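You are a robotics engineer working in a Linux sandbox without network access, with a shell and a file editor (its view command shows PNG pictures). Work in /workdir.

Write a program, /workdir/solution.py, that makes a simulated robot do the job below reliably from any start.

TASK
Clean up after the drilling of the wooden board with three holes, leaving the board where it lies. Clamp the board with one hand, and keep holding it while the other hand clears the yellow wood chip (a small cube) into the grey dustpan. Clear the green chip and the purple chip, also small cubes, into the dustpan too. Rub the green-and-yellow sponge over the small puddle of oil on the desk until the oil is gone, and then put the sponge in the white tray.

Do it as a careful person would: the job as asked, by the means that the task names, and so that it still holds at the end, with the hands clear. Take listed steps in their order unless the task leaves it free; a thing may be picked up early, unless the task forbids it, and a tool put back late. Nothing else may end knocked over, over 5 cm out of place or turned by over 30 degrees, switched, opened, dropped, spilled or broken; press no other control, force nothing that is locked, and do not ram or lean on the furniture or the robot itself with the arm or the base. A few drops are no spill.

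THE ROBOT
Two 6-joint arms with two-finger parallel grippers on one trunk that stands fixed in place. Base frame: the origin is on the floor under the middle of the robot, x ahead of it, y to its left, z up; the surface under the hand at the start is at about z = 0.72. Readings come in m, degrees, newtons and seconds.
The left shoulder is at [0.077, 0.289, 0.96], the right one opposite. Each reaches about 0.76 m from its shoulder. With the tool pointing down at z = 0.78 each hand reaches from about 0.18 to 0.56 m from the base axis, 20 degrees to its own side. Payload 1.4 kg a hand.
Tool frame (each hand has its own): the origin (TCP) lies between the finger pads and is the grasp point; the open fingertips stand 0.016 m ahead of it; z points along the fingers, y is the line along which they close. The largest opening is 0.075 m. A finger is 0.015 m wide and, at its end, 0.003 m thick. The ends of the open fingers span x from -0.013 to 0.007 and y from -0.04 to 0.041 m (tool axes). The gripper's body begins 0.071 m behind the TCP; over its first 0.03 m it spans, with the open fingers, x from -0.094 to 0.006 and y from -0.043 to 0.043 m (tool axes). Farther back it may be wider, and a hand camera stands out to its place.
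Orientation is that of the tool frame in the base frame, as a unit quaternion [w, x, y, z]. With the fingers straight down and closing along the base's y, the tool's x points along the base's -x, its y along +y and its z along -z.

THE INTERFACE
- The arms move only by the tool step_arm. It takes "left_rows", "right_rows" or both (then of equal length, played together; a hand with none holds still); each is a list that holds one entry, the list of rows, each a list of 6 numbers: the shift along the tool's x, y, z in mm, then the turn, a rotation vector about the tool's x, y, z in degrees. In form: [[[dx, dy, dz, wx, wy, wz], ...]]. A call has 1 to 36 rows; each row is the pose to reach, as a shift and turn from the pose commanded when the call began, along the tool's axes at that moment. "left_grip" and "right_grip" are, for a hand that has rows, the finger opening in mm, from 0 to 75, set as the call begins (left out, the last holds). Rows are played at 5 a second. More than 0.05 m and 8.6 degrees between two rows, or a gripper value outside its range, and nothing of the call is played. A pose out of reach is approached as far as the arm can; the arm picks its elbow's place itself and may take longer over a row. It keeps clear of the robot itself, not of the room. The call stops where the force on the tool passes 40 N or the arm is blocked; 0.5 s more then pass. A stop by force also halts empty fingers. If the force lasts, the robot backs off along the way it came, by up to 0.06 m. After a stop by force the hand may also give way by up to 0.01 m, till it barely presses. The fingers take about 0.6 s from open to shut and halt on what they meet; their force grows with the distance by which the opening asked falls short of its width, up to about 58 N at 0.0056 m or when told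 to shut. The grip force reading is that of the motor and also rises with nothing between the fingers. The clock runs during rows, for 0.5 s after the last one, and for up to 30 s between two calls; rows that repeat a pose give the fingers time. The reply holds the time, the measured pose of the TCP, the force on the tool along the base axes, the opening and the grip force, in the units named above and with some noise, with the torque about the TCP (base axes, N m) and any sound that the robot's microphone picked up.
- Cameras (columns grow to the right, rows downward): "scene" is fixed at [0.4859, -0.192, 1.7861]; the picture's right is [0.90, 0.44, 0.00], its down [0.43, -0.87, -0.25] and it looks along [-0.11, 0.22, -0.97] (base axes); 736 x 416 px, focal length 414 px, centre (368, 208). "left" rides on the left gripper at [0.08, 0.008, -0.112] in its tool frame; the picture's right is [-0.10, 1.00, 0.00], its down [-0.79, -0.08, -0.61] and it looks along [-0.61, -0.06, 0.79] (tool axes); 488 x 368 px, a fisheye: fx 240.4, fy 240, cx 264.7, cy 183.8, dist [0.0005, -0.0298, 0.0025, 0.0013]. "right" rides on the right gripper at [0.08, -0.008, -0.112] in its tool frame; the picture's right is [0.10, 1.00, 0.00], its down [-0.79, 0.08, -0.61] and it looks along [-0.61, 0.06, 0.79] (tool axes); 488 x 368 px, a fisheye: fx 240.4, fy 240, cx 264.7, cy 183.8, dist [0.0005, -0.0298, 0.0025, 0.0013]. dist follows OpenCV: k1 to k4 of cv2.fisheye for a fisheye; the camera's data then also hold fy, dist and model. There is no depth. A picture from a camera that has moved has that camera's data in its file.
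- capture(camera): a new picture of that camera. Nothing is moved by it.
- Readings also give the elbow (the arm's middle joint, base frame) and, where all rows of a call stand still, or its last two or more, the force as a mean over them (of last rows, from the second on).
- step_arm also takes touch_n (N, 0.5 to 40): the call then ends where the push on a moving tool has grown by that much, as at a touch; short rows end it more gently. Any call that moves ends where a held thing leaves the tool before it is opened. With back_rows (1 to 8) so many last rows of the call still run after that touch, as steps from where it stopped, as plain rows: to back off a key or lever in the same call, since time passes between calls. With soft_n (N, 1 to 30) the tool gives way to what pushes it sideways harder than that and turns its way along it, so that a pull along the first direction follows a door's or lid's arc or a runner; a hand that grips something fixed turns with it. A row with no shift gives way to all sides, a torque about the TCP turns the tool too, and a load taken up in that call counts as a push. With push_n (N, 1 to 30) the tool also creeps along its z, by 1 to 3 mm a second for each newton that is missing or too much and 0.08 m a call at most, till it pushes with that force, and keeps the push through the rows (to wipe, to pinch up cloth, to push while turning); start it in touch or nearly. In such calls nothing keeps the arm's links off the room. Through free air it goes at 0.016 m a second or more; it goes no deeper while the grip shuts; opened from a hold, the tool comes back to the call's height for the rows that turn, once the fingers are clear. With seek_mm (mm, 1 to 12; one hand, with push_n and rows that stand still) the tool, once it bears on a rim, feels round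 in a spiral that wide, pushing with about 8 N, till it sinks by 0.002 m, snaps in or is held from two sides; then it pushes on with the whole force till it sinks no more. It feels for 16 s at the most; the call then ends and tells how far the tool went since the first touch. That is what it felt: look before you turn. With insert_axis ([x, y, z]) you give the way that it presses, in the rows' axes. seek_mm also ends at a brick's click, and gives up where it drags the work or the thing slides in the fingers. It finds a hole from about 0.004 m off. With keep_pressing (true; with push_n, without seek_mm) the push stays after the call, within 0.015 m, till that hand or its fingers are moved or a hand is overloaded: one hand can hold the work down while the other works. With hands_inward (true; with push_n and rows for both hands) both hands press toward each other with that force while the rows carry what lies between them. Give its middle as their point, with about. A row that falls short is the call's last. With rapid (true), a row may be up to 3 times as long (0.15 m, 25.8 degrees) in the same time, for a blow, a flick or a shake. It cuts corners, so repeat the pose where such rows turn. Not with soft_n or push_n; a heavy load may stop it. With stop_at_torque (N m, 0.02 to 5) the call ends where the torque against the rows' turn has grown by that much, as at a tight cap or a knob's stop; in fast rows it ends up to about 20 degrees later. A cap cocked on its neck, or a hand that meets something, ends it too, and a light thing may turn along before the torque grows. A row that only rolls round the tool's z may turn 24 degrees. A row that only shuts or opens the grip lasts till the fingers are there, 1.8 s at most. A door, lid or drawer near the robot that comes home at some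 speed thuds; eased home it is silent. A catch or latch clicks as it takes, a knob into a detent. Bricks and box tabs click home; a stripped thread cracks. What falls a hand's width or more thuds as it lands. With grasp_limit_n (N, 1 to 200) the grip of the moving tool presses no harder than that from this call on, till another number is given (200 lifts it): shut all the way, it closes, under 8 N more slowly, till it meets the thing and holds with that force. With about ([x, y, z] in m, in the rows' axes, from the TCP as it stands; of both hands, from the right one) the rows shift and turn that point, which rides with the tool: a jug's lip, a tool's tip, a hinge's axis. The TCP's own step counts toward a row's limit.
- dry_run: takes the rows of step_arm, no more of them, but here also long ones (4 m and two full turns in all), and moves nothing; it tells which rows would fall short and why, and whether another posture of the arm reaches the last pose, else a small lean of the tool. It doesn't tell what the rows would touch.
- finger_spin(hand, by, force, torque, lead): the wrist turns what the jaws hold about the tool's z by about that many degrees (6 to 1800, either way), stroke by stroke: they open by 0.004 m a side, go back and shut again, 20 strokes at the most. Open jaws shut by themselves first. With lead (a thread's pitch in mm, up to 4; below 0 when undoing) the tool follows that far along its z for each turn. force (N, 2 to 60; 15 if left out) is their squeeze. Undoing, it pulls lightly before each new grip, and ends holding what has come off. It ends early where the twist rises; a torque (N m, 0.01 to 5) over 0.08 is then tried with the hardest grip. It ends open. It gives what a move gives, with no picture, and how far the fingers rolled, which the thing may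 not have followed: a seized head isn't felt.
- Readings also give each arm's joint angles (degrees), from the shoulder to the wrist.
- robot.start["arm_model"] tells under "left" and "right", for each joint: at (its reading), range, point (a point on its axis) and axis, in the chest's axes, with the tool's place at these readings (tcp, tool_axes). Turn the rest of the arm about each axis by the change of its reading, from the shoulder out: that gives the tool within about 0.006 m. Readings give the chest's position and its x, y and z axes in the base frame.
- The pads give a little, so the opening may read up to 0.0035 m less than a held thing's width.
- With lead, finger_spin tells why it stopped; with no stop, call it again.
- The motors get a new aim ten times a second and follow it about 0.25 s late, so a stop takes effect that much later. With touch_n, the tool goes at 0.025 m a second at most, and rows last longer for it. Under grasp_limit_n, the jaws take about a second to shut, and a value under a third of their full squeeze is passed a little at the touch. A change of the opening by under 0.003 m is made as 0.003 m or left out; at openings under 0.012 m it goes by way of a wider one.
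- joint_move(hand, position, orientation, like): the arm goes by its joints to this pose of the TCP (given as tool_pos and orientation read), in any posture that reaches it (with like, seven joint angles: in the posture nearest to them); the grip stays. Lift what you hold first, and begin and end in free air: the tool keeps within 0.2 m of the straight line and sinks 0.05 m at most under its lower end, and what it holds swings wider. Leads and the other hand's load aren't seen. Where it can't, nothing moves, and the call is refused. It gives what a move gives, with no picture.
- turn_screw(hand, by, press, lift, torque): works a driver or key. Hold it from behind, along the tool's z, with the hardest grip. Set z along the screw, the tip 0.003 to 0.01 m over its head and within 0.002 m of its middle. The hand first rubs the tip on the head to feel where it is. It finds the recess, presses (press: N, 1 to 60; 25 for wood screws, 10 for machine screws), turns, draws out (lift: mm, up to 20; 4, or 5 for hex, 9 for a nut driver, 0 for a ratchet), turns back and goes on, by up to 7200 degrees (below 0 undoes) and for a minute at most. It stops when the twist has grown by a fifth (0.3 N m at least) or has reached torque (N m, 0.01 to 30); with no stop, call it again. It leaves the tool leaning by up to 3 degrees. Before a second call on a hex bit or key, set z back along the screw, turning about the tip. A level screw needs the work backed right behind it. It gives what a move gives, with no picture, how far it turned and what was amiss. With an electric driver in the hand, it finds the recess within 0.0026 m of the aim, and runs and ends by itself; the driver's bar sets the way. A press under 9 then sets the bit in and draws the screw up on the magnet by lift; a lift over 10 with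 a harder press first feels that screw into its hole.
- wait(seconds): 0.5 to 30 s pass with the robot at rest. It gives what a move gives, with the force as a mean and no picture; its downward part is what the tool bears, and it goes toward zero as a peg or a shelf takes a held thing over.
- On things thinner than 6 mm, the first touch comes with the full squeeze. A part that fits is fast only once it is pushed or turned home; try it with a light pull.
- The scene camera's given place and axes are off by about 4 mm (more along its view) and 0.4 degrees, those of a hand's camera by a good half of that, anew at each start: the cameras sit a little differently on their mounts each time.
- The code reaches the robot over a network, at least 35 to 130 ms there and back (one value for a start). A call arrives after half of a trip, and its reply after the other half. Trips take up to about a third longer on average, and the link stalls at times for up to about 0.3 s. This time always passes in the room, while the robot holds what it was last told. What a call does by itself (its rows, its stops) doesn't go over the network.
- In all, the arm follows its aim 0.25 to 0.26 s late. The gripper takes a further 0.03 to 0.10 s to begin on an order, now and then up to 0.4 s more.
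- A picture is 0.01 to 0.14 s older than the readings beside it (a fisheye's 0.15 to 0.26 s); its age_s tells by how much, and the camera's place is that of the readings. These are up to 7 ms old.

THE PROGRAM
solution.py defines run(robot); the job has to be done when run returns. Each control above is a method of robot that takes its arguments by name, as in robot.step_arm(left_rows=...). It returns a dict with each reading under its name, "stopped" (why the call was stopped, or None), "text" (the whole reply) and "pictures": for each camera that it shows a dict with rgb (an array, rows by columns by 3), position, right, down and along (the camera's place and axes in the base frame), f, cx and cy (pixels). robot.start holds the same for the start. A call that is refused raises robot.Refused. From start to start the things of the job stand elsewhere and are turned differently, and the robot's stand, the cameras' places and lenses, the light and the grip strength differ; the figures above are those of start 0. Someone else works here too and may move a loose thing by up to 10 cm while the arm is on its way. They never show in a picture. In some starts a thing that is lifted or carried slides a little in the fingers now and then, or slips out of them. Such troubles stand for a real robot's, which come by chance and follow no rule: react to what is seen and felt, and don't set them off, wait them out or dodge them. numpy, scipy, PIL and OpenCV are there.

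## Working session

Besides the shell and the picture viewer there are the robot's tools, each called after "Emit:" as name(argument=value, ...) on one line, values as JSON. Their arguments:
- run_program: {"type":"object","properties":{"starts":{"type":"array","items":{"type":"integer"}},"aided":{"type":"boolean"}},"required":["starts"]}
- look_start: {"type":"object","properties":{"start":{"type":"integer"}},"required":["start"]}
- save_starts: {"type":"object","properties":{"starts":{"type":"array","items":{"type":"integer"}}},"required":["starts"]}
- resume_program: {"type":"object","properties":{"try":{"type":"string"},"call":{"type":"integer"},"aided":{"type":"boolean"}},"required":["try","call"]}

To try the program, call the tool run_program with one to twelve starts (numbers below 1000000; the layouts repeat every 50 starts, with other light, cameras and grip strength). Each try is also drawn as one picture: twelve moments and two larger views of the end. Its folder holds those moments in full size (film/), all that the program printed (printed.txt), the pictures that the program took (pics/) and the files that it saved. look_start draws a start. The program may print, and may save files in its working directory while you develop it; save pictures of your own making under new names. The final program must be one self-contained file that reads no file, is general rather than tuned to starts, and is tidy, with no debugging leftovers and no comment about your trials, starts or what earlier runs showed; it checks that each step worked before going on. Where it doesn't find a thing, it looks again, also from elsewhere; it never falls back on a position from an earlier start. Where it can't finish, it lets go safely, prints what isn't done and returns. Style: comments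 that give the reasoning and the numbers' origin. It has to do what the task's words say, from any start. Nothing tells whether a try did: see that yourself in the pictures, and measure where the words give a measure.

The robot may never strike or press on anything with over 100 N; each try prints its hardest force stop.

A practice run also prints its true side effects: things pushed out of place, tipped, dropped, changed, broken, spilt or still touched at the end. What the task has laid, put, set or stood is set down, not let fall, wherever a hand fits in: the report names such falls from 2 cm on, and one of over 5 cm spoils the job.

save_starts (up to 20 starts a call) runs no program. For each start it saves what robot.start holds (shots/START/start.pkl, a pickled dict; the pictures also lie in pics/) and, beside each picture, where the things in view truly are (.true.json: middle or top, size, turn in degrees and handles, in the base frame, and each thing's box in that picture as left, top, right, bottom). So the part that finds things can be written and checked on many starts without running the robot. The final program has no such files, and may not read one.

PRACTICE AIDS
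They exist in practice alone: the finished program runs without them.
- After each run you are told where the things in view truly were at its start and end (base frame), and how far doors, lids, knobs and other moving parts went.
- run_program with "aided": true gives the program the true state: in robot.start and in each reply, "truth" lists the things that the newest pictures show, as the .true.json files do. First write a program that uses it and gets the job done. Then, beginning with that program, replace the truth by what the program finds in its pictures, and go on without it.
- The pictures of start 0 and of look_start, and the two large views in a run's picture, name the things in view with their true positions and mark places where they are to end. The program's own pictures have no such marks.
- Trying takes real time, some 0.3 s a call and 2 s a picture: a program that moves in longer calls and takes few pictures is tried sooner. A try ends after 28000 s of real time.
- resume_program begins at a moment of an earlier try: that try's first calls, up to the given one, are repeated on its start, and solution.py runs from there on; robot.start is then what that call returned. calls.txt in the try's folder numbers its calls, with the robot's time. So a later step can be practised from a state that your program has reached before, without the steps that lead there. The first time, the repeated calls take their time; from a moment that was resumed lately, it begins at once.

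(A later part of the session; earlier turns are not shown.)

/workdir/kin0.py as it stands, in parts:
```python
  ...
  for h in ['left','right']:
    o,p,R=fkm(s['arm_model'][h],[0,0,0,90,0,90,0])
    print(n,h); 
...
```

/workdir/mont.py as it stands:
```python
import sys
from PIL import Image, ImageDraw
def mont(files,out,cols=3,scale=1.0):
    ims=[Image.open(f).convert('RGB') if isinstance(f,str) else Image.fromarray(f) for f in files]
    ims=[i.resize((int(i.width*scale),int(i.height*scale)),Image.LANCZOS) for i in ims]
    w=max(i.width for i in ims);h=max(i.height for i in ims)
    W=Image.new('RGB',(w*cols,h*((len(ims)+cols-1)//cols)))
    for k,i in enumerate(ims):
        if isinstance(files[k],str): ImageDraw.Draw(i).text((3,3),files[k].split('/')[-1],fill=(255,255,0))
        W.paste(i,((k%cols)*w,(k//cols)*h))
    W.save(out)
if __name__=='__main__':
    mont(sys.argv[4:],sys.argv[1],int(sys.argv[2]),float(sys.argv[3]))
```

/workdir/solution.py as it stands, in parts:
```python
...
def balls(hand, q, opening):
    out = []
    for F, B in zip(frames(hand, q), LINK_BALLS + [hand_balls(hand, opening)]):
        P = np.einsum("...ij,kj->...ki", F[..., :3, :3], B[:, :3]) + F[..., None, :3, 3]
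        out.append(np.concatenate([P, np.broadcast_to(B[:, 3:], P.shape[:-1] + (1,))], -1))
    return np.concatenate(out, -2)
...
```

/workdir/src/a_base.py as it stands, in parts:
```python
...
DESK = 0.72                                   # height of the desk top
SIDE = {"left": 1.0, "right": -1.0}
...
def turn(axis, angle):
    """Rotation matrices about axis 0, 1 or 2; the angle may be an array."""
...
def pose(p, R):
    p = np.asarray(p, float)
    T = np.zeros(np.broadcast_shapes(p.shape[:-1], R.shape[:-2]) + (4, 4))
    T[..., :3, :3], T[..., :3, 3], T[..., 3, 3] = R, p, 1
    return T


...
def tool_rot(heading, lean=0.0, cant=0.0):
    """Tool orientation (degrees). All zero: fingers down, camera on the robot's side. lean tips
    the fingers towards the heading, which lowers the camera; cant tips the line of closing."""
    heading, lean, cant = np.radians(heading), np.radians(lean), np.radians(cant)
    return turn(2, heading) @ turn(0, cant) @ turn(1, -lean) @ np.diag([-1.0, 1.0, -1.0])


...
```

```bash
cd /workdir && cat src/c_vis.py && cat dev.py && cat t12.py && cat tab.py
```

```text
# ---------------------------------------------------------------- the things' shapes
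# All in the thing's own frame (origin under its middle), measured in the cameras' pictures.

CHIPS = ("yellow", "green", "purple")
CHIP = 0.03                                   # edge of a chip
BOARD = (0.064, 0.2, 0.026)
SPONGE = (0.09, 0.06, 0.032)
PAN_FLOOR, TRAY_FLOOR = 0.005, 0.004
SQUARE_HOLE, ROUND_HOLE, OBLONG_HOLE = -0.07, -0.014, 0.054    # along the board; all 0.034 wide


def corners(x, y, z0, z1):
    return grid((-x / 2, x / 2), (-y / 2, y / 2), (z0, z1)).T


def rounded(x, y, r, z):
    a = np.radians([0, 45, 90])
    quarter = np.c_[x / 2 - r + r * np.cos(a), y / 2 - r + r * np.sin(a), [z] * 3]
    return np.vstack([quarter * [i, j, 1] for i in (1, -1) for j in (1, -1)])


def ring(points):
    return np.stack([points, np.roll(points, -1, 0)], 1)


def board_rims():
    """The rims of the two open holes, and for each piece of rim the middle of its hole."""
    a = np.radians(np.arange(0, 360, 30))
    oblong = np.array([[-1, -1, 0], [1, -1, 0], [1, 1, 0], [-1, 1, 0]]) * [0.017, 0.032, 0]
    circle = 0.0174 * np.c_[np.cos(a), np.sin(a), 0 * a]
    middles = np.array([[0, OBLONG_HOLE, BOARD[2]]] * 4 + [[0, ROUND_HOLE, BOARD[2]]] * 12)
    return np.vstack([ring(oblong), ring(circle)]) + middles[:, None], middles


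RIMS = board_rims()
HULL = {name: corners(CHIP, CHIP, 0, CHIP) for name in CHIPS}
HULL["board"] = corners(BOARD[0], BOARD[1], 0, BOARD[2])
HULL["sponge"] = np.vstack([rounded(0.092, 0.062, 0.007, z) for z in (0.026, 0.032)])   # its green layer
HULL["tray"] = np.vstack([rounded(0.169, 0.119, 0.015, 0.032), rounded(0.147, 0.097, 0.012, 0)])
HULL["pan"] = np.array([[x, y, z] for y in (-0.121, 0.121)       # the lip is at +x, the handle at -x
                        for x, z in ((-0.082, 0), (-0.08, 0.051), (0, 0.043), (0.132, 0.002))])
# The point that a thing's patch of colour is centred on, and that patch's area from above.
PATCH = {name: ((0, 0, CHIP / 2), 0.0011) for name in CHIPS}
PATCH.update(board=((0, OBLONG_HOLE, BOARD[2]), 0.0021), sponge=((0, 0, 0.03), 0.0057),
             tray=((0, 0, 0.02), 0.018), pan=((0, 0, 0.01), 0.038))
SYMMETRY = dict({name: 90 for name in CHIPS}, board=360, pan=360, sponge=180, tray=180)
# The mix of red, green and blue that is higher inside a thing's outline than on the desk.
CONTRAST = dict(yellow=(0.3, 0, -1), green=(-1, 0, 0), purple=(0, -1, 0), sponge=(-1, 0, 0),
                tray=(-0.7, 0, 0.7), pan=(-1, 0, 0.2), board=(0, -1, 0))
WORK_AREA = np.array([[0.12, -0.55], [0.92, 0.55]])              # about what the two arms reach


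def outline(name, place, eye):
    """A thing's edges as seen from eye, in its own frame, and for each a point on its inner side."""
    if name == "board":                       # wood on wood: only the holes stand out
        return RIMS
    V = HULL[name]
    d = V - apply(inv(placed(place)), eye)
    z = d.mean(0) / np.linalg.norm(d.mean(0))
    across = np.linalg.svd(z[None])[2][1:]
    flat = d @ across.T / np.maximum(d @ z, 1e-3)[:, None]
    order = cv2.convexHull(flat.astype(np.float32), returnPoints=False)[:, 0]
    return ring(V[order]), np.tile(V.mean(0), (len(order), 1))


def surface(things, name, xy):
    """Height of what the named thing rests on at xy."""
    for base, low, high, top in (("board", (-0.032, -0.1), (0.032, 0.1), BOARD[2]),
                                 ("pan", (-0.08, -0.12), (0.1, 0.12), PAN_FLOOR),
                                 ("tray", (-0.073, -0.048), (0.073, 0.048), TRAY_FLOOR)):
        if name not in ("board", "pan", "tray") and base in things:
            p = apply(inv(placed(things[base])), [xy[0], xy[1], 0])[:2]
            if np.all(p > low) and np.all(p < high):
                return DESK + top
    return DESK


# ---------------------------------------------------------------- seeing

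def sample(image, uv):
    uv = np.asarray(uv, np.float32)
    flat = uv.reshape(len(uv), -1, 2)
    out = cv2.remap(image, flat, None, cv2.INTER_LINEAR, borderMode=cv2.BORDER_REPLICATE)
    return out.reshape(uv.shape[:-1] + image.shape[2:])


def camera_pose(picture):
    u, _, vt = np.linalg.svd(np.stack([picture["right"], picture["down"], picture["along"]], 1))
    return pose(picture["position"], u @ vt)


class View:
    """One picture. Colours are taken relative to the desk's, which undoes light and colour cast."""

    def __init__(self, picture, mount=None, opening=0.0):
        self.rgb = np.asarray(picture["rgb"])
        self.T = camera_pose(picture)
        self.f = np.array([picture["f"], picture.get("fy", picture["f"])], float)
        self.c = np.array([picture["cx"], picture["cy"]], float)
        self.k = np.array(picture["dist"], float) if picture.get("model") == "fisheye" else None
        self.tool = None if mount is None else self.T @ inv(mount)
        image = cv2.GaussianBlur(self.rgb.astype(np.float32), (0, 0), 0.8) + 2
        self.open = np.zeros(image.shape[:2], np.float32)        # 1 where the desk can be seen
        self.open[3:-3, 3:-3] = 1
        if mount is not None:
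            self.open[self.own_hand(mount, opening) > 0] = 0
        r, g, b = np.moveaxis(image, -1, 0)
        wood = (self.open > 0) & (g > 70) & (r > 1.35 * b) & (r < 3.5 * b) & (r > 0.9 * g) & (r < 1.5 * g)
        self.image = image / np.median(image[wood] if wood.any() else image[self.open > 0], 0)
        logs = np.log(self.image + 0.02)
        self.light = logs[..., 1]
        self.red, self.blue = logs[..., 0] - self.light, logs[..., 2] - self.light

    def project(self, points, T=None):
        T = self.T if T is None else T
        X = (np.asarray(points, float) - T[:3, 3]) @ T[:3, :3]
        if self.k is None:
            return X[..., :2] / X[..., 2:] * self.f + self.c
        r = np.maximum(np.hypot(X[..., 0], X[..., 1]), 1e-9)
        angle = np.minimum(np.arctan2(r, X[..., 2]), 1.8)        # the lens model folds back farther out
        return X[..., :2] * (angle * self.stretch(angle) / r)[..., None] * self.f + self.c

    def stretch(self, angle):
        return np.polyval(np.r_[self.k[::-1], 1], angle ** 2)

    def on_plane(self, uv, z):
        """Where the rays of these pixels meet the level z (far off, for rays that don't)."""
        m = (np.asarray(uv, float) - self.c) / self.f
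        ahead = np.ones_like(m[..., :1])
        if self.k is not None:
            angle = bent = np.maximum(np.linalg.norm(m, axis=-1, keepdims=True), 1e-9)
            for _ in range(8):
                angle = bent / self.stretch(angle)
            m, ahead = m * np.sin(angle) / bent, np.cos(angle)
        d = np.concatenate([m, ahead], -1) @ self.T[:3, :3].T
        return self.T[:3, 3] + d * (z - self.T[2, 3]) / np.minimum(d[..., 2:], -1e-3)

    def own_hand(self, mount, opening):
        """The pixels that the camera's own gripper covers."""
        finger = np.array([[0.008, 0, 0.017], [-0.012, 0, 0.017], [0.008, 0.004, 0.017], [0.008, 0.025, -0.055],
                           [0.008, 0.025, -0.066], [0.008, 0, -0.066], [-0.094, 0, -0.06]]) + [0, opening / 2, 0]
        body = grid((0.009, -0.094), (-0.055, 0.055), (-0.062, -0.2)).T
        mask = np.zeros(self.rgb.shape[:2], np.uint8)
        for V in (finger, finger * [1, -1, 1], body):
            dense = np.linspace(V[:, None], V[None], 5).reshape(-1, 3)
            cv2.fillConvexPoly(mask, cv2.convexHull(self.project(dense, mount).round().astype(np.int32)), 1)
        return cv2.dilate(mask, np.ones((9, 9), np.uint8))

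    def colour(self, name):
        """The pixels that have the thing's colour. The limits lie about halfway to the desk's."""
        light, red, blue = self.light, self.red, self.blue
        if name == "purple":
            return (red > 0.45) & (blue > 0.6) & (light + red > -1.7)
        if name in ("green", "sponge"):
            return (red < -0.5) & (light > -1.9)
        if name == "yellow":
            return (blue < -0.8) & (np.abs(red - 0.1) < 0.22) & (light > -0.75)
        if name == "board":                   # a hole: wood, darker than all within a hole's width
            width = int(0.05 * self.f[0] / (self.T[2, 3] - DESK)) | 1
            around = cv2.morphologyEx(light, cv2.MORPH_CLOSE, cv2.getStructuringElement(cv2.MORPH_ELLIPSE, (width, width)))
            return (light < around - 0.2) & (blue < 0.15) & (red > 0)
        return (blue > 0.22) & (red < 0) & (light > -0.9)        # the pan's and the tray's grey

    def patches(self, name):
        """Middles of the patches of colour that are about the thing's size."""
        anchor, area = PATCH[name]
        mask = cv2.morphologyEx((self.colour(name) * self.open).astype(np.uint8), cv2.MORPH_OPEN, np.ones((3, 3), np.uint8))
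        found = []
        for contour in cv2.findContours(mask, cv2.RETR_EXTERNAL, cv2.CHAIN_APPROX_NONE)[0]:
            points = self.on_plane(contour[:, 0], DESK + anchor[2])
            m = cv2.moments((points[:, :2] * 1000).astype(np.float32))
            if 0.2 < m["m00"] * 1e-6 / area < (4 if name in CHIPS else 2):
                xy = np.array([m["m10"], m["m01"]]) / m["m00"] / 1000
                if np.all(xy > WORK_AREA[0]) and np.all(xy < WORK_AREA[1]):
                    found.append(self.project([xy[0], xy[1], DESK + anchor[2]]))
        return found

    def edge_samples(self, name, place, T=None):
        """Points along the outline: in the thing's frame, in the picture, and their outward normals."""
        T = self.T if T is None else T
        at = placed(place)
        edges, inner = outline(name, place, T[:3, 3])
        ends = self.project(apply(at, edges), T)
        counts = np.clip(np.linalg.norm(ends[:, 1] - ends[:, 0], axis=1) / 3, 1, 12).astype(int)
        k = np.repeat(np.arange(len(edges)), counts)
        along = edges[k, 1] - edges[k, 0]
        P = edges[k, 0] + np.concatenate([0.1 + 0.8 * (np.arange(n) + 0.5) / n for n in counts])[:, None] * along
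        uv = self.project(apply(at, P), T)
        t = self.project(apply(at, P + 0.01 * along), T) - uv
        N = np.c_[t[:, 1], -t[:, 0]] / np.maximum(np.linalg.norm(t, axis=1, keepdims=True), 1e-9)
        inward = self.project(apply(at, P + 0.01 * (inner[k] - P)), T) - uv
        return P, uv, N * -np.sign((inward * N).sum(1))[:, None]

    def match(self, name, guesses, span):
        """Slides the outline of each guessed place by up to span pixels; gives the best (score, place)."""
        if name == "board":
            inside = -np.clip(self.light, -1.2, 0.4) / 0.25
        elif name == "pan":                   # grey, or the black of its lip and shaded walls
            inside = (self.blue > 0.2) | (self.light < -1.1)
        else:
            inside = self.colour(name)
        inside = cv2.GaussianBlur(inside.astype(np.float32), (0, 0), 1.0)
        steps = np.linspace(-span, span, 2 * int(np.ceil(span / 2)) + 1)
        shifts = grid(steps, steps).T[:, None]
        best = (-1.0, None)
        for place in guesses:
            at = placed(place)
            _, uv, N = self.edge_samples(name, place)
            seen = sample(self.open, uv + shifts)
            step = np.clip(sample(inside, uv - 2.5 * N + shifts) - sample(inside, uv + 2.5 * N + shifts), -0.3, 1)
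            score = (step * seen).sum(1) / np.maximum(seen.sum(1), 0.5 * len(uv))
            if name == "pan":                 # its outline is nearly square: the black lip tells the front
                lip, floor = (sample(self.light, self.project(apply(at, grid([x], (-0.08, -0.04, 0, 0.04, 0.08), [0.004]).T)) + shifts)
                              for x in (0.11, 0.06))
                score = 0.7 * score + 0.3 * np.clip(floor - lip, 0, 1).mean(1)
            i = score.argmax()
            if score[i] > best[0]:
                anchor = apply(at, PATCH[name][0])
                moved = self.on_plane(self.project(anchor) + shifts[i, 0], anchor[2]) - anchor
                best = (score[i], place + np.r_[moved, 0])
        return best

    def edges_near(self, name, place, T, reach):
        """For each point of the outline the sharpest step of colour within reach pixels across it."""
        P, uv, N = self.edge_samples(name, place, T)
        steps = np.arange(-reach - 1, reach + 1.01, 0.5)
        profile = sample(self.image, uv[:, None] + steps[:, None] * N[:, None]) @ np.array(CONTRAST[name])
        drop, at = profile[:, :-4] - profile[:, 4:], steps[2:-2]
        i = np.clip((drop * np.exp(-0.5 * (at / reach) ** 2)).argmax(1), 1, len(at) - 2)
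        a, b, c = (drop[np.arange(len(drop)), i + j] for j in (-1, 0, 1))
        offset = at[i] + 0.5 * np.clip(0.5 * (a - c) / np.minimum(a - 2 * b + c, -1e-6), -1, 1)
        seen = sample(self.open, uv) > 0.99
        return P, uv + offset[:, None] * N, N, seen * np.clip((b - 0.03) / 0.07, 0, 1), seen

    def fit(self, name, place):
        """Fits the thing's place to its edges. A hand's true height and tilt differ from the readings
        by some mm and degrees, so they are fitted too. Gives the share of the outline that fits,
        the place, and the true pose of the camera."""
        pivot = (self.T if self.tool is None else self.tool)[:3, 3]
        spread = np.r_[0.05, 0.05, 0.5, (0.005, 0.045, 0.045) if self.tool is not None else (1e-6,) * 3]

        def unpack(x):
            R = Rotation.from_rotvec([x[4], x[5], 0]).as_matrix()
            camera = pose(pivot + R @ (self.T[:3, 3] - pivot) + x[3] * UP, R @ self.T[:3, :3])
            return place + [x[0], x[1], 0, x[2]], camera

        def miss(x):
            at, camera = unpack(x)
            return ((self.project(apply(placed(at), P), camera) - uv) * N).sum(1)

        x = np.zeros(6)
        for reach in (6, 6, 4, 2.5, 2.5) if self.tool is not None else (3, 2.5, 2):
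            P, uv, N, weight, seen = self.edges_near(name, *unpack(x), reach)
            for _ in range(3):
                r = miss(x)
                J = np.stack([(miss(x + e) - r) / 1e-5 for e in np.eye(6) * 1e-5], 1)
                w = weight / (1 + (r / (0.35 * reach)) ** 2) ** 2 / 1.5 ** 2      # edges are good to 1.5 px
                x = x - np.linalg.solve(J.T @ (J * w[:, None]) + np.diag(spread ** -2.0), J.T @ (w * r) + x / spread ** 2)
        share = (weight * (np.abs(miss(x)) < 1.3)).sum() / max(seen.sum(), 0.5 * len(seen))
        return (share, *unpack(x))

    def find(self, name, things, expected=None):
        """Looks for a thing: all over the picture, or round the place where it is expected.
        Gives its place and the camera's true pose, or None."""
        anchor = np.array(PATCH[name][0])
        best = (-1.0, None)
        if expected is not None:              # 36 px: a hand's error of 6 degrees and the scene camera's
            best = self.match(name, [expected + [0, 0, 0, a] for a in np.radians([-8, -4, 0, 4, 8])], 36)
        if best[0] < 0.7:
            for uv in self.patches(name):
                z = surface(things, name, self.on_plane(uv, DESK + BOARD[2] + anchor[2]))
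                if z != DESK + BOARD[2]:
                    z = surface(things, name, self.on_plane(uv, DESK + anchor[2]))
                middle = self.on_plane(uv, z + anchor[2])
                yaws = np.radians(np.arange(0, SYMMETRY[name], 6))
                guesses = [np.r_[middle - turn(2, yaw) @ anchor, yaw] for yaw in yaws]
                span = {"pan": 0.04, "tray": 0.025}.get(name, 0.012) * self.f[0] / np.linalg.norm(middle - self.T[:3, 3])
                best = max(best, self.match(name, guesses, span), key=lambda found: found[0])
        if best[0] < 0.45:
            return None
        share, place, camera = self.fit(name, best[1])
        self.debug = (best[0], share)
        return (place, camera) if share > 0.45 else None
import pickle,glob,json,time
from tab import truth
from mont import mont
np.set_printoptions(precision=3,suppress=True,linewidth=170)
def true_things(n):
    T=truth(n%50);o={}
    for k,t in (('yellow','yellow block'),('green','green block'),('purple','purple block'),('board','fitting board')):
        o[k]=np.array(T[t]['centre'][:2]+[T[t]['foot_top_z'][0],np.radians(T[t]['yaw'])])
    for k,t in (('tray','tray_top'),('pan','dustpan_top')): o[k]=np.array(T[t]['top'][:2]+[DESK,np.radians(T[t]['yaw'])])
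    c=np.array(T['sponge']['corners'])[:,:2];e=max((c[1]-c[0]+c[2]-c[3],c[2]-c[1]+c[3]-c[0]),key=np.linalg.norm)
    o['sponge']=np.array(T['sponge']['centre'][:2]+[DESK,np.arctan2(e[1],e[0])])
    return o
def draw(view,T,things,s=1):
    im=cv2.resize(view.rgb,None,fx=s,fy=s,interpolation=cv2.INTER_CUBIC)
    for n,p in things.items():
        E,_=outline(n,p,T[:3,3])
        for a,b in E:
            P=a+np.linspace(0,1,max(2,int(np.linalg.norm(b-a)/0.005)))[:,None]*(b-a)
            for u in view.project(apply(placed(p),P),T): cv2.circle(im,tuple(int(round(v)) for v in (u+0.5)*s-0.5),0 if s<2 else 1,(255,0,0),-1)
    return im
def loadpic(f):
    from PIL import Image
    p=json.load(open(f[:-4]+'.json')); p={k:(np.array(v) if isinstance(v,list) else v) for k,v in p.items()}; p['rgb']=np.array(Image.open(f).convert('RGB')); return p
def read_pose(r,hand):
    w,x,y,z=r[hand+'_orientation']; return pose(r[hand+'_tool_pos'],Rotation.from_quat([x,y,z,w]).as_matrix())
for f in ('src/a_base.py','src/c_vis.py','dev.py'): exec(open(f).read())
import sys
items=[(n,pickle.load(open(f'runs/007_start{n}/log.pkl','rb'))[1]) for n in (1,2,6,9,15,23)]+[(n,pickle.load(open(f'shots/{n}/start.pkl','rb'))['pictures']['scene']) for n in range(50)]
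S={}
for n,pic in items:
    t0=time.time();v=View(pic);th={};tt=true_things(n);line_=f'{n:2d}';D={}
    for k in ('board','pan','tray','sponge')+CHIPS:
        v.debug=(0,0);r=v.find(k,th)
        if r is None: line_+=f' {k}:NONE{np.round(v.debug,2)}';continue
        th[k]=r[0];d=r[0]-tt[k];sy=SYMMETRY[k];D[k]=np.r_[d[:3]*1000,(np.degrees(d[3])+sy/2)%sy-sy/2,v.debug]
    m=np.median([d[:2] for d in D.values()],0)
    for k,d in D.items():
        d[:2]-=m;S.setdefault(k,[]).append(d)
        if np.abs(d[:3]).max()>6 or abs(d[3])>6 or d[4]<0.6 or d[5]<0.6: line_+=f' {k}:{d.round(2)}'
    if len(line_)>2: print(line_,m.round(),round(time.time()-t0,1))
for k,d in S.items(): print(k,np.median(np.abs(d),0))
import json,pickle,os,numpy as np
def truth(n):
    T={}
    for c in ['left','right','scene']:
        for t in json.load(open(f'shots/{n}/pics/000_{c}.true.json'))['things']:
            k=t['name']+('_top' if 'top' in t else '')
            T[k]=t
    return T
if __name__=='__main__':
  for n in sorted(int(x) for x in os.listdir('shots')):
    T=truth(n); s=pickle.load(open(f'shots/{n}/start.pkl','rb'))
    def f(k):
        if k not in T: return 'none'
        t=T[k]; c=t.get('centre',t.get('top'))
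        return f"{c[0]:.3f},{c[1]:+.3f},{c[2]:.3f}/{t.get('yaw',0):+4.0f}"
    print(n,'B',f('fitting board'),'Y',f('yellow block'),'G',f('green block'),'P',f('purple block'),'D',f('dustpan_top'),'S',f('sponge'),'T',f('tray_top'))
  print()
  for n in sorted(int(x) for x in os.listdir('shots')):
    T=truth(n); s=pickle.load(open(f'shots/{n}/start.pkl','rb'))
    print(n,s['left_tool_pos'],s['right_tool_pos'],s['pictures']['scene']['position'],s['pictures']['scene']['f'],s['pictures']['scene']['rgb'].shape,s['pictures']['left']['f'],s['chest position'], T['fitting board']['size'],T['yellow block']['size'][0], set(T)-set(truth(0)))
```

View /workdir/start0/pics/000_scene.png

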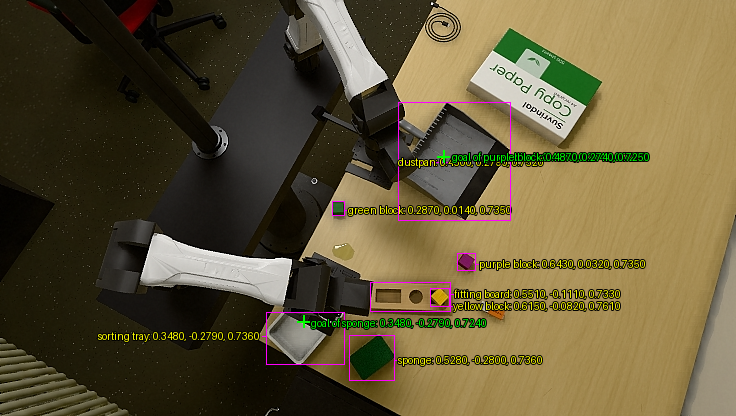

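```bash
cd /workdir && python3 tab.py | head -50; cat t7.py; cat exp4.py; ls old; cat shots/0/pics/000_scene.true.json | head -c 5000
```

```text
0 B 0.551,-0.111,0.733/+114 Y 0.615,-0.082,0.761/+159 G 0.287,+0.014,0.735/+118 P 0.643,+0.032,0.735/ +80 D 0.487,+0.274,0.725/  -8 S 0.528,-0.280,0.736/  +0 T 0.348,-0.279,0.724/ +75
1 B 0.480,+0.010,0.733/+180 Y 0.480,+0.080,0.761/-135 G 0.387,+0.086,0.735/ +26 P 0.548,+0.071,0.735/-125 D 0.525,+0.286,0.725/-164 S 0.593,-0.066,0.736/  +0 T 0.309,-0.205,0.724/ -94
2 B 0.499,-0.118,0.733/ -28 Y 0.466,-0.180,0.761/ +17 G 0.303,-0.041,0.735/-114 P 0.606,-0.088,0.735/ +68 D 0.611,+0.159,0.725/  +0 S 0.570,-0.378,0.736/  +0 T 0.334,-0.315,0.724/ +91
3 B 0.487,-0.059,0.733/ +16 Y 0.506,-0.127,0.761/ +61 G 0.275,+0.072,0.735/ +88 P 0.636,-0.042,0.735/ +93 D 0.526,+0.278,0.725/  +9 S 0.500,-0.302,0.736/  +0 T 0.323,-0.269,0.724/-149
4 B 0.481,+0.057,0.733/ -81 Y 0.412,+0.046,0.761/ -36 G 0.269,+0.084,0.735/ -35 P 0.647,+0.106,0.735/-110 D 0.548,+0.325,0.725/+179 S 0.542,-0.134,0.736/  +0 T 0.283,-0.216,0.724/ +84
5 B 0.480,-0.040,0.733/+180 Y 0.480,+0.030,0.761/-135 G 0.328,+0.015,0.735/ +45 P 0.581,-0.089,0.735/+159 D 0.462,+0.221,0.725/  -3 S 0.534,-0.305,0.736/  +0 T 0.354,-0.264,0.724/-115
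6 B 0.484,-0.173,0.733/ -17 Y 0.463,-0.240,0.761/ +28 G 0.450,+0.034,0.735/+125 P 0.556,+0.041,0.735/ +91 D 0.515,+0.220,0.725/-175 S 0.487,-0.327,0.736/  +0 T 0.332,-0.264,0.724/ +77
7 B 0.539,-0.066,0.733/ -83 Y 0.470,-0.075,0.761/ -38 G 0.328,+0.049,0.735/+131 P 0.580,+0.057,0.735/+134 D 0.584,+0.240,0.725/  +6 S 0.576,-0.230,0.736/  +0 T 0.342,-0.240,0.724/ -25
8 B 0.512,-0.035,0.733/-134 Y 0.462,+0.014,0.761/ -89 G 0.274,+0.070,0.735/+120 P 0.631,+0.110,0.735/ +31 D 0.441,+0.297,0.725/-168 S 0.418,-0.277,0.736/  +0 T 0.276,-0.191,0.724/  +0
9 B 0.471,-0.027,0.733/-175 Y 0.464,+0.042,0.761/-130 G 0.359,+0.028,0.735/-122 P 0.608,-0.009,0.735/ +25 D 0.444,+0.229,0.725/-175 S 0.558,-0.206,0.736/  +0 T 0.282,-0.241,0.724/ +41
10 B 0.459,-0.069,0.733/+178 Y 0.462,+0.001,0.761/-137 G 0.292,-0.003,0.735/-161 P 0.600,-0.083,0.735/  +0 D 0.515,+0.190,0.725/ -90 S 0.521,-0.256,0.736/  +0 T 0.382,-0.307,0.724/ -95
11 B 0.530,-0.090,0.733/+180 Y 0.530,-0.020,0.761/-135 G 0.325,-0.022,0.735/-118 P 0.610,-0.036,0.735/+155 D 0.537,+0.156,0.725/+179 S 0.521,-0.275,0.736/  +0 T 0.387,-0.338,0.724/-102
12 B 0.530,-0.043,0.733/ +36 Y 0.571,-0.100,0.761/ +81 G 0.346,-0.001,0.735/-101 P 0.659,-0.031,0.735/ +13 D 0.497,+0.214,0.725/  +4 S 0.534,-0.309,0.736/  +0 T 0.365,-0.254,0.724/ -89
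13 B 0.522,+0.000,0.733/+114 Y 0.586,+0.029,0.761/+159 G 0.316,-0.046,0.735/ +68 P 0.718,-0.019,0.735/ +40 D 0.445,+0.226,0.725/  +3 S 0.582,-0.203,0.736/  +0 T 0.391,-0.331,0.724/-159
14 B 0.470,-0.039,0.733/+177 Y 0.474,+0.031,0.761/-138 G 0.295,+0.020,0.735/ +83 P 0.603,+0.027,0.735/  +3 D 0.443,+0.247,0.725/-166 S 0.618,-0.273,0.736/  +0 T 0.332,-0.258,0.724/ +42
15 B 0.449,-0.043,0.733/-176 Y 0.444,+0.027,0.761/-131 G 0.332,+0.031,0.735/ +94 P 0.553,-0.016,0.735/  +8 D 0.379,+0.223,0.725/+175 S 0.513,-0.224,0.736/  +0 T 0.311,-0.234,0.724/ +86
16 B 0.480,+0.010,0.733/+180 Y 0.480,+0.080,0.761/-135 G 0.396,+0.049,0.735/-146 P 0.639,-0.033,0.735/ +95 D 0.480,+0.250,0.725/  +0 S 0.487,-0.180,0.736/  +0 T 0.333,-0.181,0.724/ -23
17 B 0.417,-0.044,0.733/-180 Y 0.417,+0.026,0.761/-135 G 0.228,+0.031,0.735/  +6 P 0.582,-0.016,0.735/ -71 D 0.473,+0.326,0.725/ +95 S 0.526,-0.140,0.736/  +0 T 0.291,-0.239,0.724/ +80
18 B 0.539,-0.042,0.733/ -80 Y 0.470,-0.055,0.761/ -35 G 0.451,+0.071,0.735/-122 P 0.679,+0.173,0.735/ +82 D 0.444,+0.281,0.725/  +4 S 0.573,-0.185,0.736/  +0 T 0.332,-0.190,0.724/ -26
19 B 0.559,-0.026,0.733/-174 Y 0.552,+0.043,0.761/-129 G 0.372,+0.037,0.735/ +16 P 0.645,-0.058,0.735/+130 D 0.677,+0.269,0.725/+167 S 0.528,-0.198,0.736/  +0 T 0.391,-0.274,0.724/ +93
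20 B 0.502,-0.045,0.733/ -55 Y 0.445,-0.085,0.761/ -10 G 0.220,-0.003,0.735/ +80 P 0.652,+0.013,0.735/-176 D 0.448,+0.221,0.725/  -9 S 0.437,-0.269,0.736/  +0 T 0.285,-0.275,0.724/+130
21 B 0.480,-0.040,0.733/+180 Y 0.480,+0.030,0.761/-135 G 0.407,+0.023,0.735/-177 P 0.591,+0.009,0.735/ -83 D 0.534,+0.237,0.725/  +5 S 0.619,-0.164,0.736/  +0 T 0.393,-0.234,0.724/+175
22 B 0.613,-0.123,0.733/+103 Y 0.681,-0.108,0.761/+148 G 0.452,-0.005,0.735/ -50 P 0.681,+0.110,0.735/ -56 D 0.596,+0.278,0.725/-178 S 0.668,-0.294,0.736/  +0 T 0.385,-0.290,0.724/ +54
23 B 0.505,-0.070,0.733/ +89 Y 0.575,-0.072,0.761/+134 G 0.297,+0.095,0.735/+179 P 0.564,+0.054,0.735/  -9 D 0.381,+0.282,0.725/+179 S 0.452,-0.317,0.736/  +0 T 0.301,-0.288,0.724/+100
24 B 0.561,-0.039,0.733/-147 Y 0.523,+0.020,0.761/-102 G 0.394,+0.010,0.735/-162 P 0.676,+0.020,0.735/ +33 D 0.531,+0.263,0.725/  -1 S 0.625,-0.292,0.736/  +0 T 0.447,-0.286,0.724/+159
25 B 0.647,-0.160,0.733/ -84 Y 0.577,-0.168,0.761/ -39 G 0.400,-0.009,0.735/-158 P 0.664,-0.040,0.735/ +88 D 0.589,+0.166,0.725/  -1 S 0.653,-0.314,0.736/  +0 T 0.417,-0.279,0.724/ -80
26 B 0.544,-0.066,0.733/ +98 Y 0.613,-0.056,0.761/+143 G 0.359,+0.027,0.735/-175 P 0.596,+0.026,0.735/-103 D 0.589,+0.227,0.725/ -25 S 0.517,-0.215,0.736/  +0 T 0.376,-0.238,0.724/+103
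27 B 0.613,-0.053,0.733/ -91 Y 0.543,-0.052,0.761/ -46 G 0.430,+0.057,0.735/ -43 P 0.741,+0.079,0.735/ -41 D 0.518,+0.274,0.725/  +7 S 0.612,-0.142,0.736/  +0 T 0.450,-0.214,0.724/ +70
28 B 0.474,-0.056,0.733/ -12 Y 0.459,-0.124,0.761/ +33 G 0.270,-0.011,0.735/+127 P 0.631,-0.056,0.735/ +32 D 0.574,+0.213,0.725/+179 S 0.530,-0.239,0.736/  +0 T 0.313,-0.243,0.724/ +74
29 B 0.519,+0.033,0.733/ +95 Y 0.589,+0.039,0.761/+140 G 0.335,+0.068,0.735/ -56 P 0.547,-0.058,0.735/ -63 D 0.511,+0.278,0.725/ -12 S 0.608,-0.197,0.736/  +0 T 0.344,-0.243,0.724/-175
30 B 0.531,-0.065,0.733/  +2 Y 0.534,-0.135,0.761/ +47 G 0.369,+0.004,0.735/ +62 P 0.687,-0.106,0.735/-129 D 0.680,+0.290,0.725/+176 S 0.633,-0.295,0.736/  +0 T 0.462,-0.288,0.724/+107
31 B 0.583,-0.143,0.733/ -79 Y 0.514,-0.157,0.761/ -34 G 0.346,-0.003,0.735/  -7 P 0.599,-0.035,0.735/ +79 D 0.547,+0.227,0.725/-165 S 0.548,-0.273,0.736/  +0 T 0.393,-0.274,0.724/-103
32 B 0.521,-0.103,0.733/ +99 Y 0.590,-0.093,0.761/+144 G 0.389,+0.024,0.735/ +97 P 0.593,-0.022,0.735/ +90 D 0.518,+0.236,0.725/+168 S 0.615,-0.275,0.736/  +0 T 0.358,-0.288,0.724/  -2
33 B 0.590,-0.022,0.733/-108 Y 0.523,-0.001,0.761/ -63 G 0.340,+0.034,0.735/ +71 P 0.714,+0.146,0.735/ +25 D 0.632,+0.324,0.725/+180 S 0.594,-0.212,0.736/  +0 T 0.380,-0.261,0.724/ +16
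34 B 0.530,-0.040,0.733/+180 Y 0.530,+0.030,0.761/-135 G 0.359,+0.006,0.735/+106 P 0.615,+0.013,0.735/+105 D 0.589,+0.257,0.725/  -4 S 0.588,-0.237,0.736/  +0 T 0.415,-0.279,0.724/ +90
35 B 0.446,-0.102,0.733/  +3 Y 0.450,-0.172,0.761/ +48 G 0.302,-0.008,0.735/ -50 P 0.531,-0.074,0.735/-153 D 0.446,+0.191,0.725/  +8 S 0.505,-0.277,0.736/  +0 T 0.272,-0.337,0.724/ +87
36 B 0.513,-0.011,0.733/ -91 Y 0.443,-0.010,0.761/ -46 G 0.420,+0.086,0.735/+141 P 0.647,-0.006,0.735/ -34 D 0.624,+0.220,0.725/-177 S 0.614,-0.168,0.736/  +0 T 0.329,-0.291,0.724/+173
37 B 0.582,-0.113,0.733/ +96 Y 0.652,-0.106,0.761/+141 G 0.299,+0.015,0.735/ +63 P 0.575,-0.018,0.735/ -17 D 0.604,+0.237,0.725/-178 S 0.598,-0.235,0.736/  +0 T 0.305,-0.280,0.724/ +99
38 B 0.545,-0.097,0.733/-120 Y 0.484,-0.062,0.761/ -75 G 0.279,+0.048,0.735/ +43 P 0.644,+0.016,0.735/-163 D 0.493,+0.245,0.725/+157 S 0.604,-0.296,0.736/  +0 T 0.339,-0.258,0.724/-173
39 B 0.488,-0.038,0.733/  +3 Y 0.492,-0.108,0.761/ +48 G 0.387,+0.002,0.735/ -85 P 0.687,-0.008,0.735/+176 D 0.491,+0.238,0.725/ -13 S 0.525,-0.271,0.736/  +0 T 0.342,-0.312,0.724/-167
40 B 0.471,-0.018,0.733/  +8 Y 0.480,-0.088,0.761/ +53 G 0.340,+0.051,0.735/ -62 P 0.625,+0.033,0.735/-176 D 0.441,+0.281,0.725/-164 S 0.608,-0.088,0.736/  +0 T 0.325,-0.248,0.724/ -30
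41 B 0.501,-0.048,0.733/+102 Y 0.570,-0.034,0.761/+147 G 0.312,+0.083,0.735/+154 P 0.588,+0.084,0.735/ -71 D 0.443,+0.274,0.725/+171 S 0.498,-0.208,0.736/  +0 T 0.306,-0.190,0.724/-171
42 B 0.480,-0.040,0.733/+180 Y 0.480,+0.030,0.761/-135 G 0.326,+0.044,0.735/-135 P 0.603,+0.006,0.735/ +89 D 0.523,+0.207,0.725/ -90 S 0.557,-0.248,0.736/  +0 T 0.324,-0.288,0.724/ +99
43 B 0.572,-0.134,0.733/+147 Y 0.610,-0.075,0.761/-168 G 0.368,+0.096,0.735/ +32 P 0.722,+0.039,0.735/ +87 D 0.635,+0.248,0.725/ -13 S 0.603,-0.326,0.736/  +0 T 0.376,-0.296,0.724/ -31
44 B 0.500,-0.021,0.733/ -10 Y 0.488,-0.090,0.761/ +35 G 0.299,+0.081,0.735/ +46 P 0.654,+0.122,0.735/  -4 D 0.479,+0.316,0.725/ +96 S 0.516,-0.207,0.736/  +0 T 0.330,-0.172,0.724/ -23
45 B 0.549,-0.146,0.733/+144 Y 0.590,-0.089,0.761/-171 G 0.306,+0.020,0.735/ -93 P 0.626,+0.027,0.735/-166 D 0.480,+0.200,0.725/  +0 S 0.465,-0.330,0.736/  +0 T 0.314,-0.277,0.724/-109
46 B 0.493,-0.141,0.733/-116 Y 0.430,-0.111,0.761/ -71 G 0.218,-0.019,0.735/-175 P 0.631,-0.056,0.735/+121 D 0.518,+0.132,0.725/-168 S 0.513,-0.292,0.736/  +0 T 0.281,-0.357,0.724/+159
47 B 0.430,-0.040,0.733/+180 Y 0.430,+0.030,0.761/-135 G 0.229,-0.015,0.735/+177 P 0.511,-0.126,0.735/ -85 D 0.435,+0.225,0.725/  -8 S 0.473,-0.243,0.736/  +0 T 0.299,-0.288,0.724/ +66
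48 B 0.529,-0.102,0.733/ -89 Y 0.459,-0.103,0.761/ -44 G 0.300,+0.022,0.735/ -32 P 0.579,-0.010,0.735/+176 D 0.454,+0.268,0.725/  -5 S 0.512,-0.318,0.736/  +0 T 0.324,-0.253,0.724/ -60
49 B 0.538,-0.162,0.733/ +97 Y 0.607,-0.153,0.761/+142 G 0.313,+0.081,0.735/-106 P 0.648,-0.081,0.735/ +96 D 0.598,+0.148,0.725/  -6 S 0.544,-0.378,0.736/  +0 T 0.326,-0.293,0.724/ +93
exec(open('t6.py').read().split("if __name__")[0])
def over_board(B,b):
    R=rz(np.radians(b['yaw']));X=(B[...,:3]-np.array(b['centre']))@R
    d=np.linalg.norm(np.maximum(np.abs(X)-[0.032,0.1,0.013],0),axis=-1)-B[...,3]
    keep=np.ones(B.shape[1],bool); n0=13
    for k in list(range(6))+list(range(13,19)): keep[n0+k]=False
    return d[:,keep].min(1)>0.002
def clamps(b,offs):
    c=np.array(b['centre']);y=b['yaw'];R=rz(np.radians(y));out=[];lab=[]
    G=[('across',0,s,90,0.075) for s in (-0.09,-0.03,-0.01,0.01,0.03,0.05,0.07,0.088)]+[('end',0,0.093,0,0.03),('web',0,0.012,0,0.035)]+[('side',x,s,90,0.035) for x in(-0.0245,0.0245) for s in (0.04,0.055,0.07)]
    for name,x,s,a,w in G:
      for o in (offs if name!='across' else [0]):
        for f in (0,180):
            for lean in range(-35,51,5):
                Rt=tool_rot(y+a+f+o,lean); tip=c+R@[x,s,0.002]
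                out.append(pose(tip-Rt@[0,0,0.009],Rt));lab.append((name,x,s,o,round((y+a+f+o+180)%360-180),lean,w))
    return out,lab
def presses(b):
    c=np.array(b['centre']);y=b['yaw'];R=rz(np.radians(y));out=[];lab=[]
    for x,s in ((0,.093),(0,.012),(.024,.05),(-.024,.05),(.024,.093),(-.024,.093)):
        for h in range(-120,121,20):
            for lean in (0,20,40,60,75):
                for roll in (-90,-45,0,45,90):
                    Rt=tool_rot(h,lean)@rz(np.radians(roll)); out.append(pose(c+R@[x,s,0.018]-Rt@[0,0,0.012],Rt));lab.append(('press',x,s,h,lean,roll))
    return out,lab
def picks(b,offs):
    c=np.array(b['centre']);out=[];lab=[]
    for f in range(4):
      for o in offs:
        for lean in range(-40,56,5):
          for cant in (-10,0,10):
            Rt=tool_rot(b['yaw']+90*f+o,lean,cant);out.append(pose(c-Rt@[0,0,0.005],Rt));lab.append((o,round((b['yaw']+90*f+o+180)%360-180),lean,cant))
    return out,lab
for n in [2,3,4,6,7,8,12,18,20,22,24,25,27,28,30,31,33,35,36,37,38,39,40,44,48,49]:
    T=truth(n);b=T['fitting board']
    line=f"{n:2d} B{b['centre'][:2]} {b['yaw']:+4.0f}"
    for co,po in (([0],[0]),([0],[-30,-15,0,15,30,45]),([-40,-20,0,20,40],[0]),([-40,-20,0,20,40],[-30,-15,0,15,30,45]),(None,[0,-15,15])):
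        C,cl=clamps(b,co) if co else presses(b);P,pl=picks(T['yellow block'],po)
        mp,Bp=ok('left',P,0.055);mp&=over_board(Bp,b)
        Ts=np.array(C);q=ik('right',Ts);w=np.array([0.064 if l[0]=='across' else 0.02 if co else 0 for l in cl])
        Bc=np.where((w>0.05)[:,None,None],balls('right',q,0.064),balls('right',q,0.02))
        mc=in_range(q)&((Bc[...,2]-Bc[...,3]).min(1)>DESK+0.001)&((Bc[:,-1,2]-Bc[:,-1,3])>DESK+0.012)&over_board(Bc,b)
        if not mc.any() or not mp.any(): line+=' | none'; continue
        g=gaps(Bp[mp],Bc[mc]);i,j=np.unravel_index(g.argmax(),g.shape)
        line+=f" | {g.max()*1000:4.0f}"
        if co and len(co)>1 and len(po)>1 or not co: line+=f" {cl[np.flatnonzero(mc)[j]][:6]} P{pl[np.flatnonzero(mp)[i]]}".replace(', ',' ').replace("'",'')
    print(line,flush=True)
import pickle
def run(robot):
    cmd={h:read_pose(robot.start,h) for h in SIDE}
    park={h:pose([0.27,0.47*SIDE[h],0.98],tool_rot(20*SIDE[h])) for h in SIDE}
    kw={}
    for h in SIDE:
        kw[h+'_rows']=[[row_of(inv(cmd[h])@between(cmd[h],park[h],(i+1)/14)) for i in range(14)]]
    r=robot.step_arm(**kw)
    pickle.dump((r,robot.capture(camera='scene')['pictures']['scene']),open('log.pkl','wb'))
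a_base.py
b_arm.py
c_vis.py
{"time_s": 0.0, "things": [{"name": "fitting board", "centre": [0.551, -0.111, 0.733], "size": [0.064, 0.2, 0.026], "yaw": 114.0, "tilt": 0, "foot_top_z": [0.72, 0.746], "box": [370, 282, 450, 311]}, {"name": "yellow block", "centre": [0.615, -0.082, 0.761], "size": [0.03, 0.03, 0.03], "yaw": 159.0, "tilt": 0, "foot_top_z": [0.746, 0.776], "box": [430, 288, 449, 306]}, {"name": "dustpan", "top": [0.487, 0.274, 0.725], "size": [0.143, 0.202], "yaw": -8.0}, {"name": "green block", "centre": [0.287, 0.014, 0.735], "size": [0.03, 0.03, 0.03], "yaw": 118.0, "tilt": 0, "foot_top_z": [0.72, 0.75], "box": [332, 201, 344, 215]}, {"name": "purple block", "centre": [0.643, 0.032, 0.735], "size": [0.03, 0.03, 0.03], "yaw": 80.0, "tilt": 0, "foot_top_z": [0.72, 0.75], "box": [457, 253, 475, 270]}, {"name": "sponge", "centre": [0.528, -0.28, 0.736], "corners": [[0.533, -0.334, 0.737], [0.576, -0.255, 0.749], [0.523, -0.227, 0.737], [0.48, -0.305, 0.723]], "top_z": 0.752, "box": [349, 335, 394, 380]}, {"name": "tray", "top": [0.348, -0.279, 0.724], "size": [0.146, 0.096], "yaw": 75.0}, {"name": "sorting tray", "centre": [0.348, -0.279, 0.736], "size": [0.16, 0.11, 0.032], "yaw": 75.0, "tilt": 0, "foot_top_z": [0.72, 0.752], "box": [266, 312, 344, 364]}, {"name": "dustpan", "centre": [0.45, 0.279, 0.752], "size": [0.343, 0.245, 0.064], "yaw": -8.0, "tilt": 0, "foot_top_z": [0.72, 0.784], "handles": [[0.332, 0.295, 0.769]], "box": [398, 102, 510, 220]}]}Exception ignored on flushing sys.stdout:
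BrokenPipeError: [Errno 32] Broken pipe
```

```bash
cd /workdir && cat > src/b_arm.py <<'EOF'


# ---------------------------------------------------------------- the arm
# Link lengths (m) and joint ranges as robot.start["arm_model"] gives them. The six angles are:
# swivel, shoulder, elbow, wrist pitch, wrist yaw, roll.

UPPER, FORE, WRIST = 0.264, np.array([0.245, 0, 0.06]), 0.074
HAND = np.array([0.1663, 0, -0.044])          # from the wrist to the TCP
FLANGE = np.array([[0.0, 0, 1], [0, 1, 0], [-1, 0, 0]])
LIMIT = np.radians([[-140, -85, 22, -85, -80, -114], [140, 115, 170, 85, 80, 114]])   # some degrees inside the stops


def foot(hand):
    return np.array([0.06, 0.3 * SIDE[hand], 0.96])


def frames(hand, q):
    """Poses of upper arm, forearm, wrist link and tool."""
    q = np.moveaxis(np.asarray(q, float), -1, 0)
    R1 = turn(2, q[0])
    R2 = R1 @ turn(1, q[1])
    R3 = R2 @ turn(1, q[2] - np.pi / 2)
    R4 = R3 @ turn(1, q[3])
    R6 = R4 @ turn(2, q[4]) @ turn(0, q[5])
    shoulder = foot(hand) + R1 @ [0.02, 0, 0]
    elbow = shoulder + R2 @ [0, 0, UPPER]
    wrist = elbow + R3 @ FORE
    return pose(shoulder, R2), pose(elbow, R3), pose(wrist, R4), pose(wrist + R4 @ [WRIST, 0, 0] + R6 @ HAND, R6 @ FLANGE)


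def joints(hand, T):
    """The angles for a tool pose. Out of reach, the elbow comes out straight, which is out of range."""
    R6 = T[..., :3, :3] @ FLANGE.T
    w = T[..., :3, 3] - R6 @ HAND - foot(hand)
    swivel = np.arctan2(w[..., 1], w[..., 0])
    M = turn(2, -swivel) @ R6
    pitch = np.arctan2(-M[..., 2, 0], M[..., 0, 0])
    r = np.hypot(w[..., 0], w[..., 1]) - 0.02 - WRIST * np.cos(pitch)
    z = w[..., 2] + WRIST * np.sin(pitch)
    fore = np.linalg.norm(FORE)
    bend = np.arccos(np.clip((r * r + z * z - UPPER ** 2 - fore ** 2) / (2 * UPPER * fore), -1, 1))
    shoulder = np.arctan2(r, z) - np.arctan2(fore * np.sin(bend), UPPER + fore * np.cos(bend))
    elbow = bend + np.arctan2(FORE[2], FORE[0])
    return np.stack([swivel, shoulder, elbow, pitch - (shoulder + elbow - np.pi / 2),
                     np.arcsin(np.clip(M[..., 1, 0], -1, 1)), np.arctan2(-M[..., 1, 2], M[..., 1, 1])], -1)


def slack(q):
    """Degrees from the nearest end of a joint's range; below 0 the pose is out of reach."""
    return np.degrees(np.minimum(q - LIMIT[0], LIMIT[1] - q).min(-1))


# The arm's bulk as balls (x, y, z, radius) in the frames above, after the gripper's given
# measures and the arm's outline in the pictures. The first three of a finger are its tip.
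FINGER = np.array([[-0.003, 0.002, 0.009, 0.007], [0, 0.003, -0.003, 0.007], [-0.015, 0.003, -0.003, 0.007]]
                  + [[x, 0.006, -0.018, 0.009] for x in (-0.002, -0.019, -0.035)]
                  + [[x, 0.009, -0.036, 0.012] for x in (-0.005, -0.028, -0.051)]
                  + [[x, 0.012, -0.056, 0.014] for x in (-0.006, -0.032, -0.058, -0.083)])
BODY = ([[x, y, -0.074, 0.017] for x in (-0.009, -0.044, -0.079) for y in (-0.032, 0, 0.032)]
        + [[-0.044, 0, z, 0.033] for z in (-0.1, -0.125, -0.15, -0.175)] + [[-0.085, 0, -0.098, 0.018]]
        + [[x, 0, -0.116, 0.009] for x in (0, 0.02, 0.04, 0.06)])                # the camera's stalk
LINKS = (np.array([[0, 0, z, 0.045] for z in (0, 0.06, 0.12, 0.18)]),
         np.array([[0, 0, 0, 0.055], [0.01, 0, 0.05, 0.05]] + [[x, 0, 0.04, 0.05] for x in (0.06, 0.11, 0.16, 0.205)]),
         np.array([[0, 0, 0, 0.048], [0.04, 0, 0.02, 0.036], [0.074, 0, 0.058, 0.044]]))


def carried(T, balls):
    """Balls given in the frames T, in the base frame."""
    P = balls[:, :3] @ np.swapaxes(T[..., :3, :3], -1, -2) + T[..., None, :3, 3]
    return np.concatenate([P, np.broadcast_to(balls[:, 3:], P.shape[:-1] + (1,))], -1)


def hand_balls(hand, opening):
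    finger = FINGER + [0, opening / 2, 0, 0]
    return np.vstack([finger, finger * [1, -1, 1, 1], BODY, [0.087, 0.008 * SIDE[hand], -0.121, 0.017]])


def arm_balls(hand, q, tool_balls):
    parts = [carried(T, balls) for T, balls in zip(frames(hand, q), LINKS + (tool_balls,))]
    return np.concatenate(parts[::-1], -2)


def gaps(A, B):
    """The free room between each of the n arms A and each of the m arms B, as an n by m array."""
    A, b = A.astype(np.float32), B.astype(np.float32).reshape(-1, 4)
    squares = (b[:, :3] ** 2).sum(1)
    out = np.empty((len(A), len(B)))
    for i, a in enumerate(A):
        d = np.sqrt(np.maximum((a[:, :3] ** 2).sum(1)[:, None] + squares - 2 * a[:, :3] @ b[:, :3].T, 0))
        out[i] = ((d - a[:, 3:]).min(0) - b[:, 3]).reshape(len(B), -1).min(1)
    return out
EOF
cat > t13.py <<'EOF'
for f in ('src/a_base.py','src/b_arm.py','src/c_vis.py','dev.py'): exec(open(f).read())
s=pickle.load(open('shots/0/start.pkl','rb'))
m=s['arm_model']['left']
print(m if len(str(m))<1500 else str(m)[:1500])
for z in (0.735,0.745,0.772):
  row=[]
  for lean in (0,30,45,50,52,55,58,61,64,67,70):
    r=np.arange(0.3,0.8,0.001);T=pose(np.c_[0.06+r,0*r+0.3,0*r+z],tool_rot(0,lean));q=joints('left',T)
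    ok=slack(q)>0; cam=carried(T[0],hand_balls('left',0.05))[-1]
    row.append(f'{lean}:{r[ok].max():.3f}/{(cam[2]-cam[3]-DESK)*1000:.0f}')
  print(z,*row)
EOF
python3 t13.py; ls runs; cat runs/004_start0/calls.txt | head -30
```

```text
{'at': [33.16, 19.88, 0.0, 90.13, 69.84, 90.47, 33.15], 'range': [[-148.0, 173.0], [-88.0, 118.0], [0.0, 0.0], [2.0, 175.0], [-88.0, 88.0], [2.0, 178.0], [-118.0, 118.0]], 'point': [[0.06, 0.3, -0.0409], [0.0767, 0.289, 0.0], [0.0767, 0.289, 0.0], [0.1519, 0.2399, 0.2483], [0.3618, 0.1028, 0.2208], [0.395, 0.0811, 0.1469], [0.3622, 0.1029, 0.1115]], 'axis': [[0.0, 0.0, -1.0], [0.547, 0.8371, 0.0], [0.0, 0.0, 0.0], [0.547, 0.8371, 0.0], [0.547, 0.8371, 0.0], [0.8371, -0.547, 0.0026], [-0.0066, -0.0054, 1.0]], 'slides': [False, False, False, False, False, False, False], 'tcp': [0.319, 0.1036, -0.0198], 'tool_axes': [[-1.0, 0.0002, -0.0066], [0.0002, 1.0, 0.0054], [0.0066, 0.0054, -1.0]]}
0.735 0:0.490/119 30:0.616/59 45:0.673/22 50:0.689/9 52:0.695/4 55:0.703/-4 58:0.711/-12 61:0.718/-19 64:0.725/-27 67:0.730/-35 70:0.735/-42
0.745 0:0.490/129 30:0.616/69 45:0.673/32 50:0.690/19 52:0.696/14 55:0.704/6 58:0.712/-2 61:0.720/-9 64:0.726/-17 67:0.732/-25 70:0.737/-32
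0.772 0:0.488/156 30:0.615/96 45:0.673/59 50:0.690/46 52:0.697/41 55:0.706/33 58:0.714/25 61:0.722/18 64:0.729/10 67:0.736/2 70:0.741/-5
004_start0
005_start27
006_start0
007_start1
007_start15
007_start2
007_start23
007_start6
007_start9
1 2.6 s step_arm
2 2.7 s capture
3 2.9 s dry_run
4 3.0 s dry_run
5 3.1 s dry_run
6 5.5 s step_arm
7 5.6 s capture
8 5.8 s capture
9 5.9 s capture
10 9.3 s step_arm
11 9.5 s capture
12 9.6 s capture
13 9.8 s capture
14 13.2 s step_arm
15 13.3 s capture
16 13.5 s capture
17 13.6 s capture
18 16.5 s step_arm
19 16.6 s capture
20 16.7 s capture
21 16.9 s capture
22 19.1 s step_arm
23 19.3 s capture
24 19.4 s capture
25 19.5 s capture
26 21.2 s step_arm
27 21.3 s capture
28 21.5 s capture
29 21.6 s capture
```

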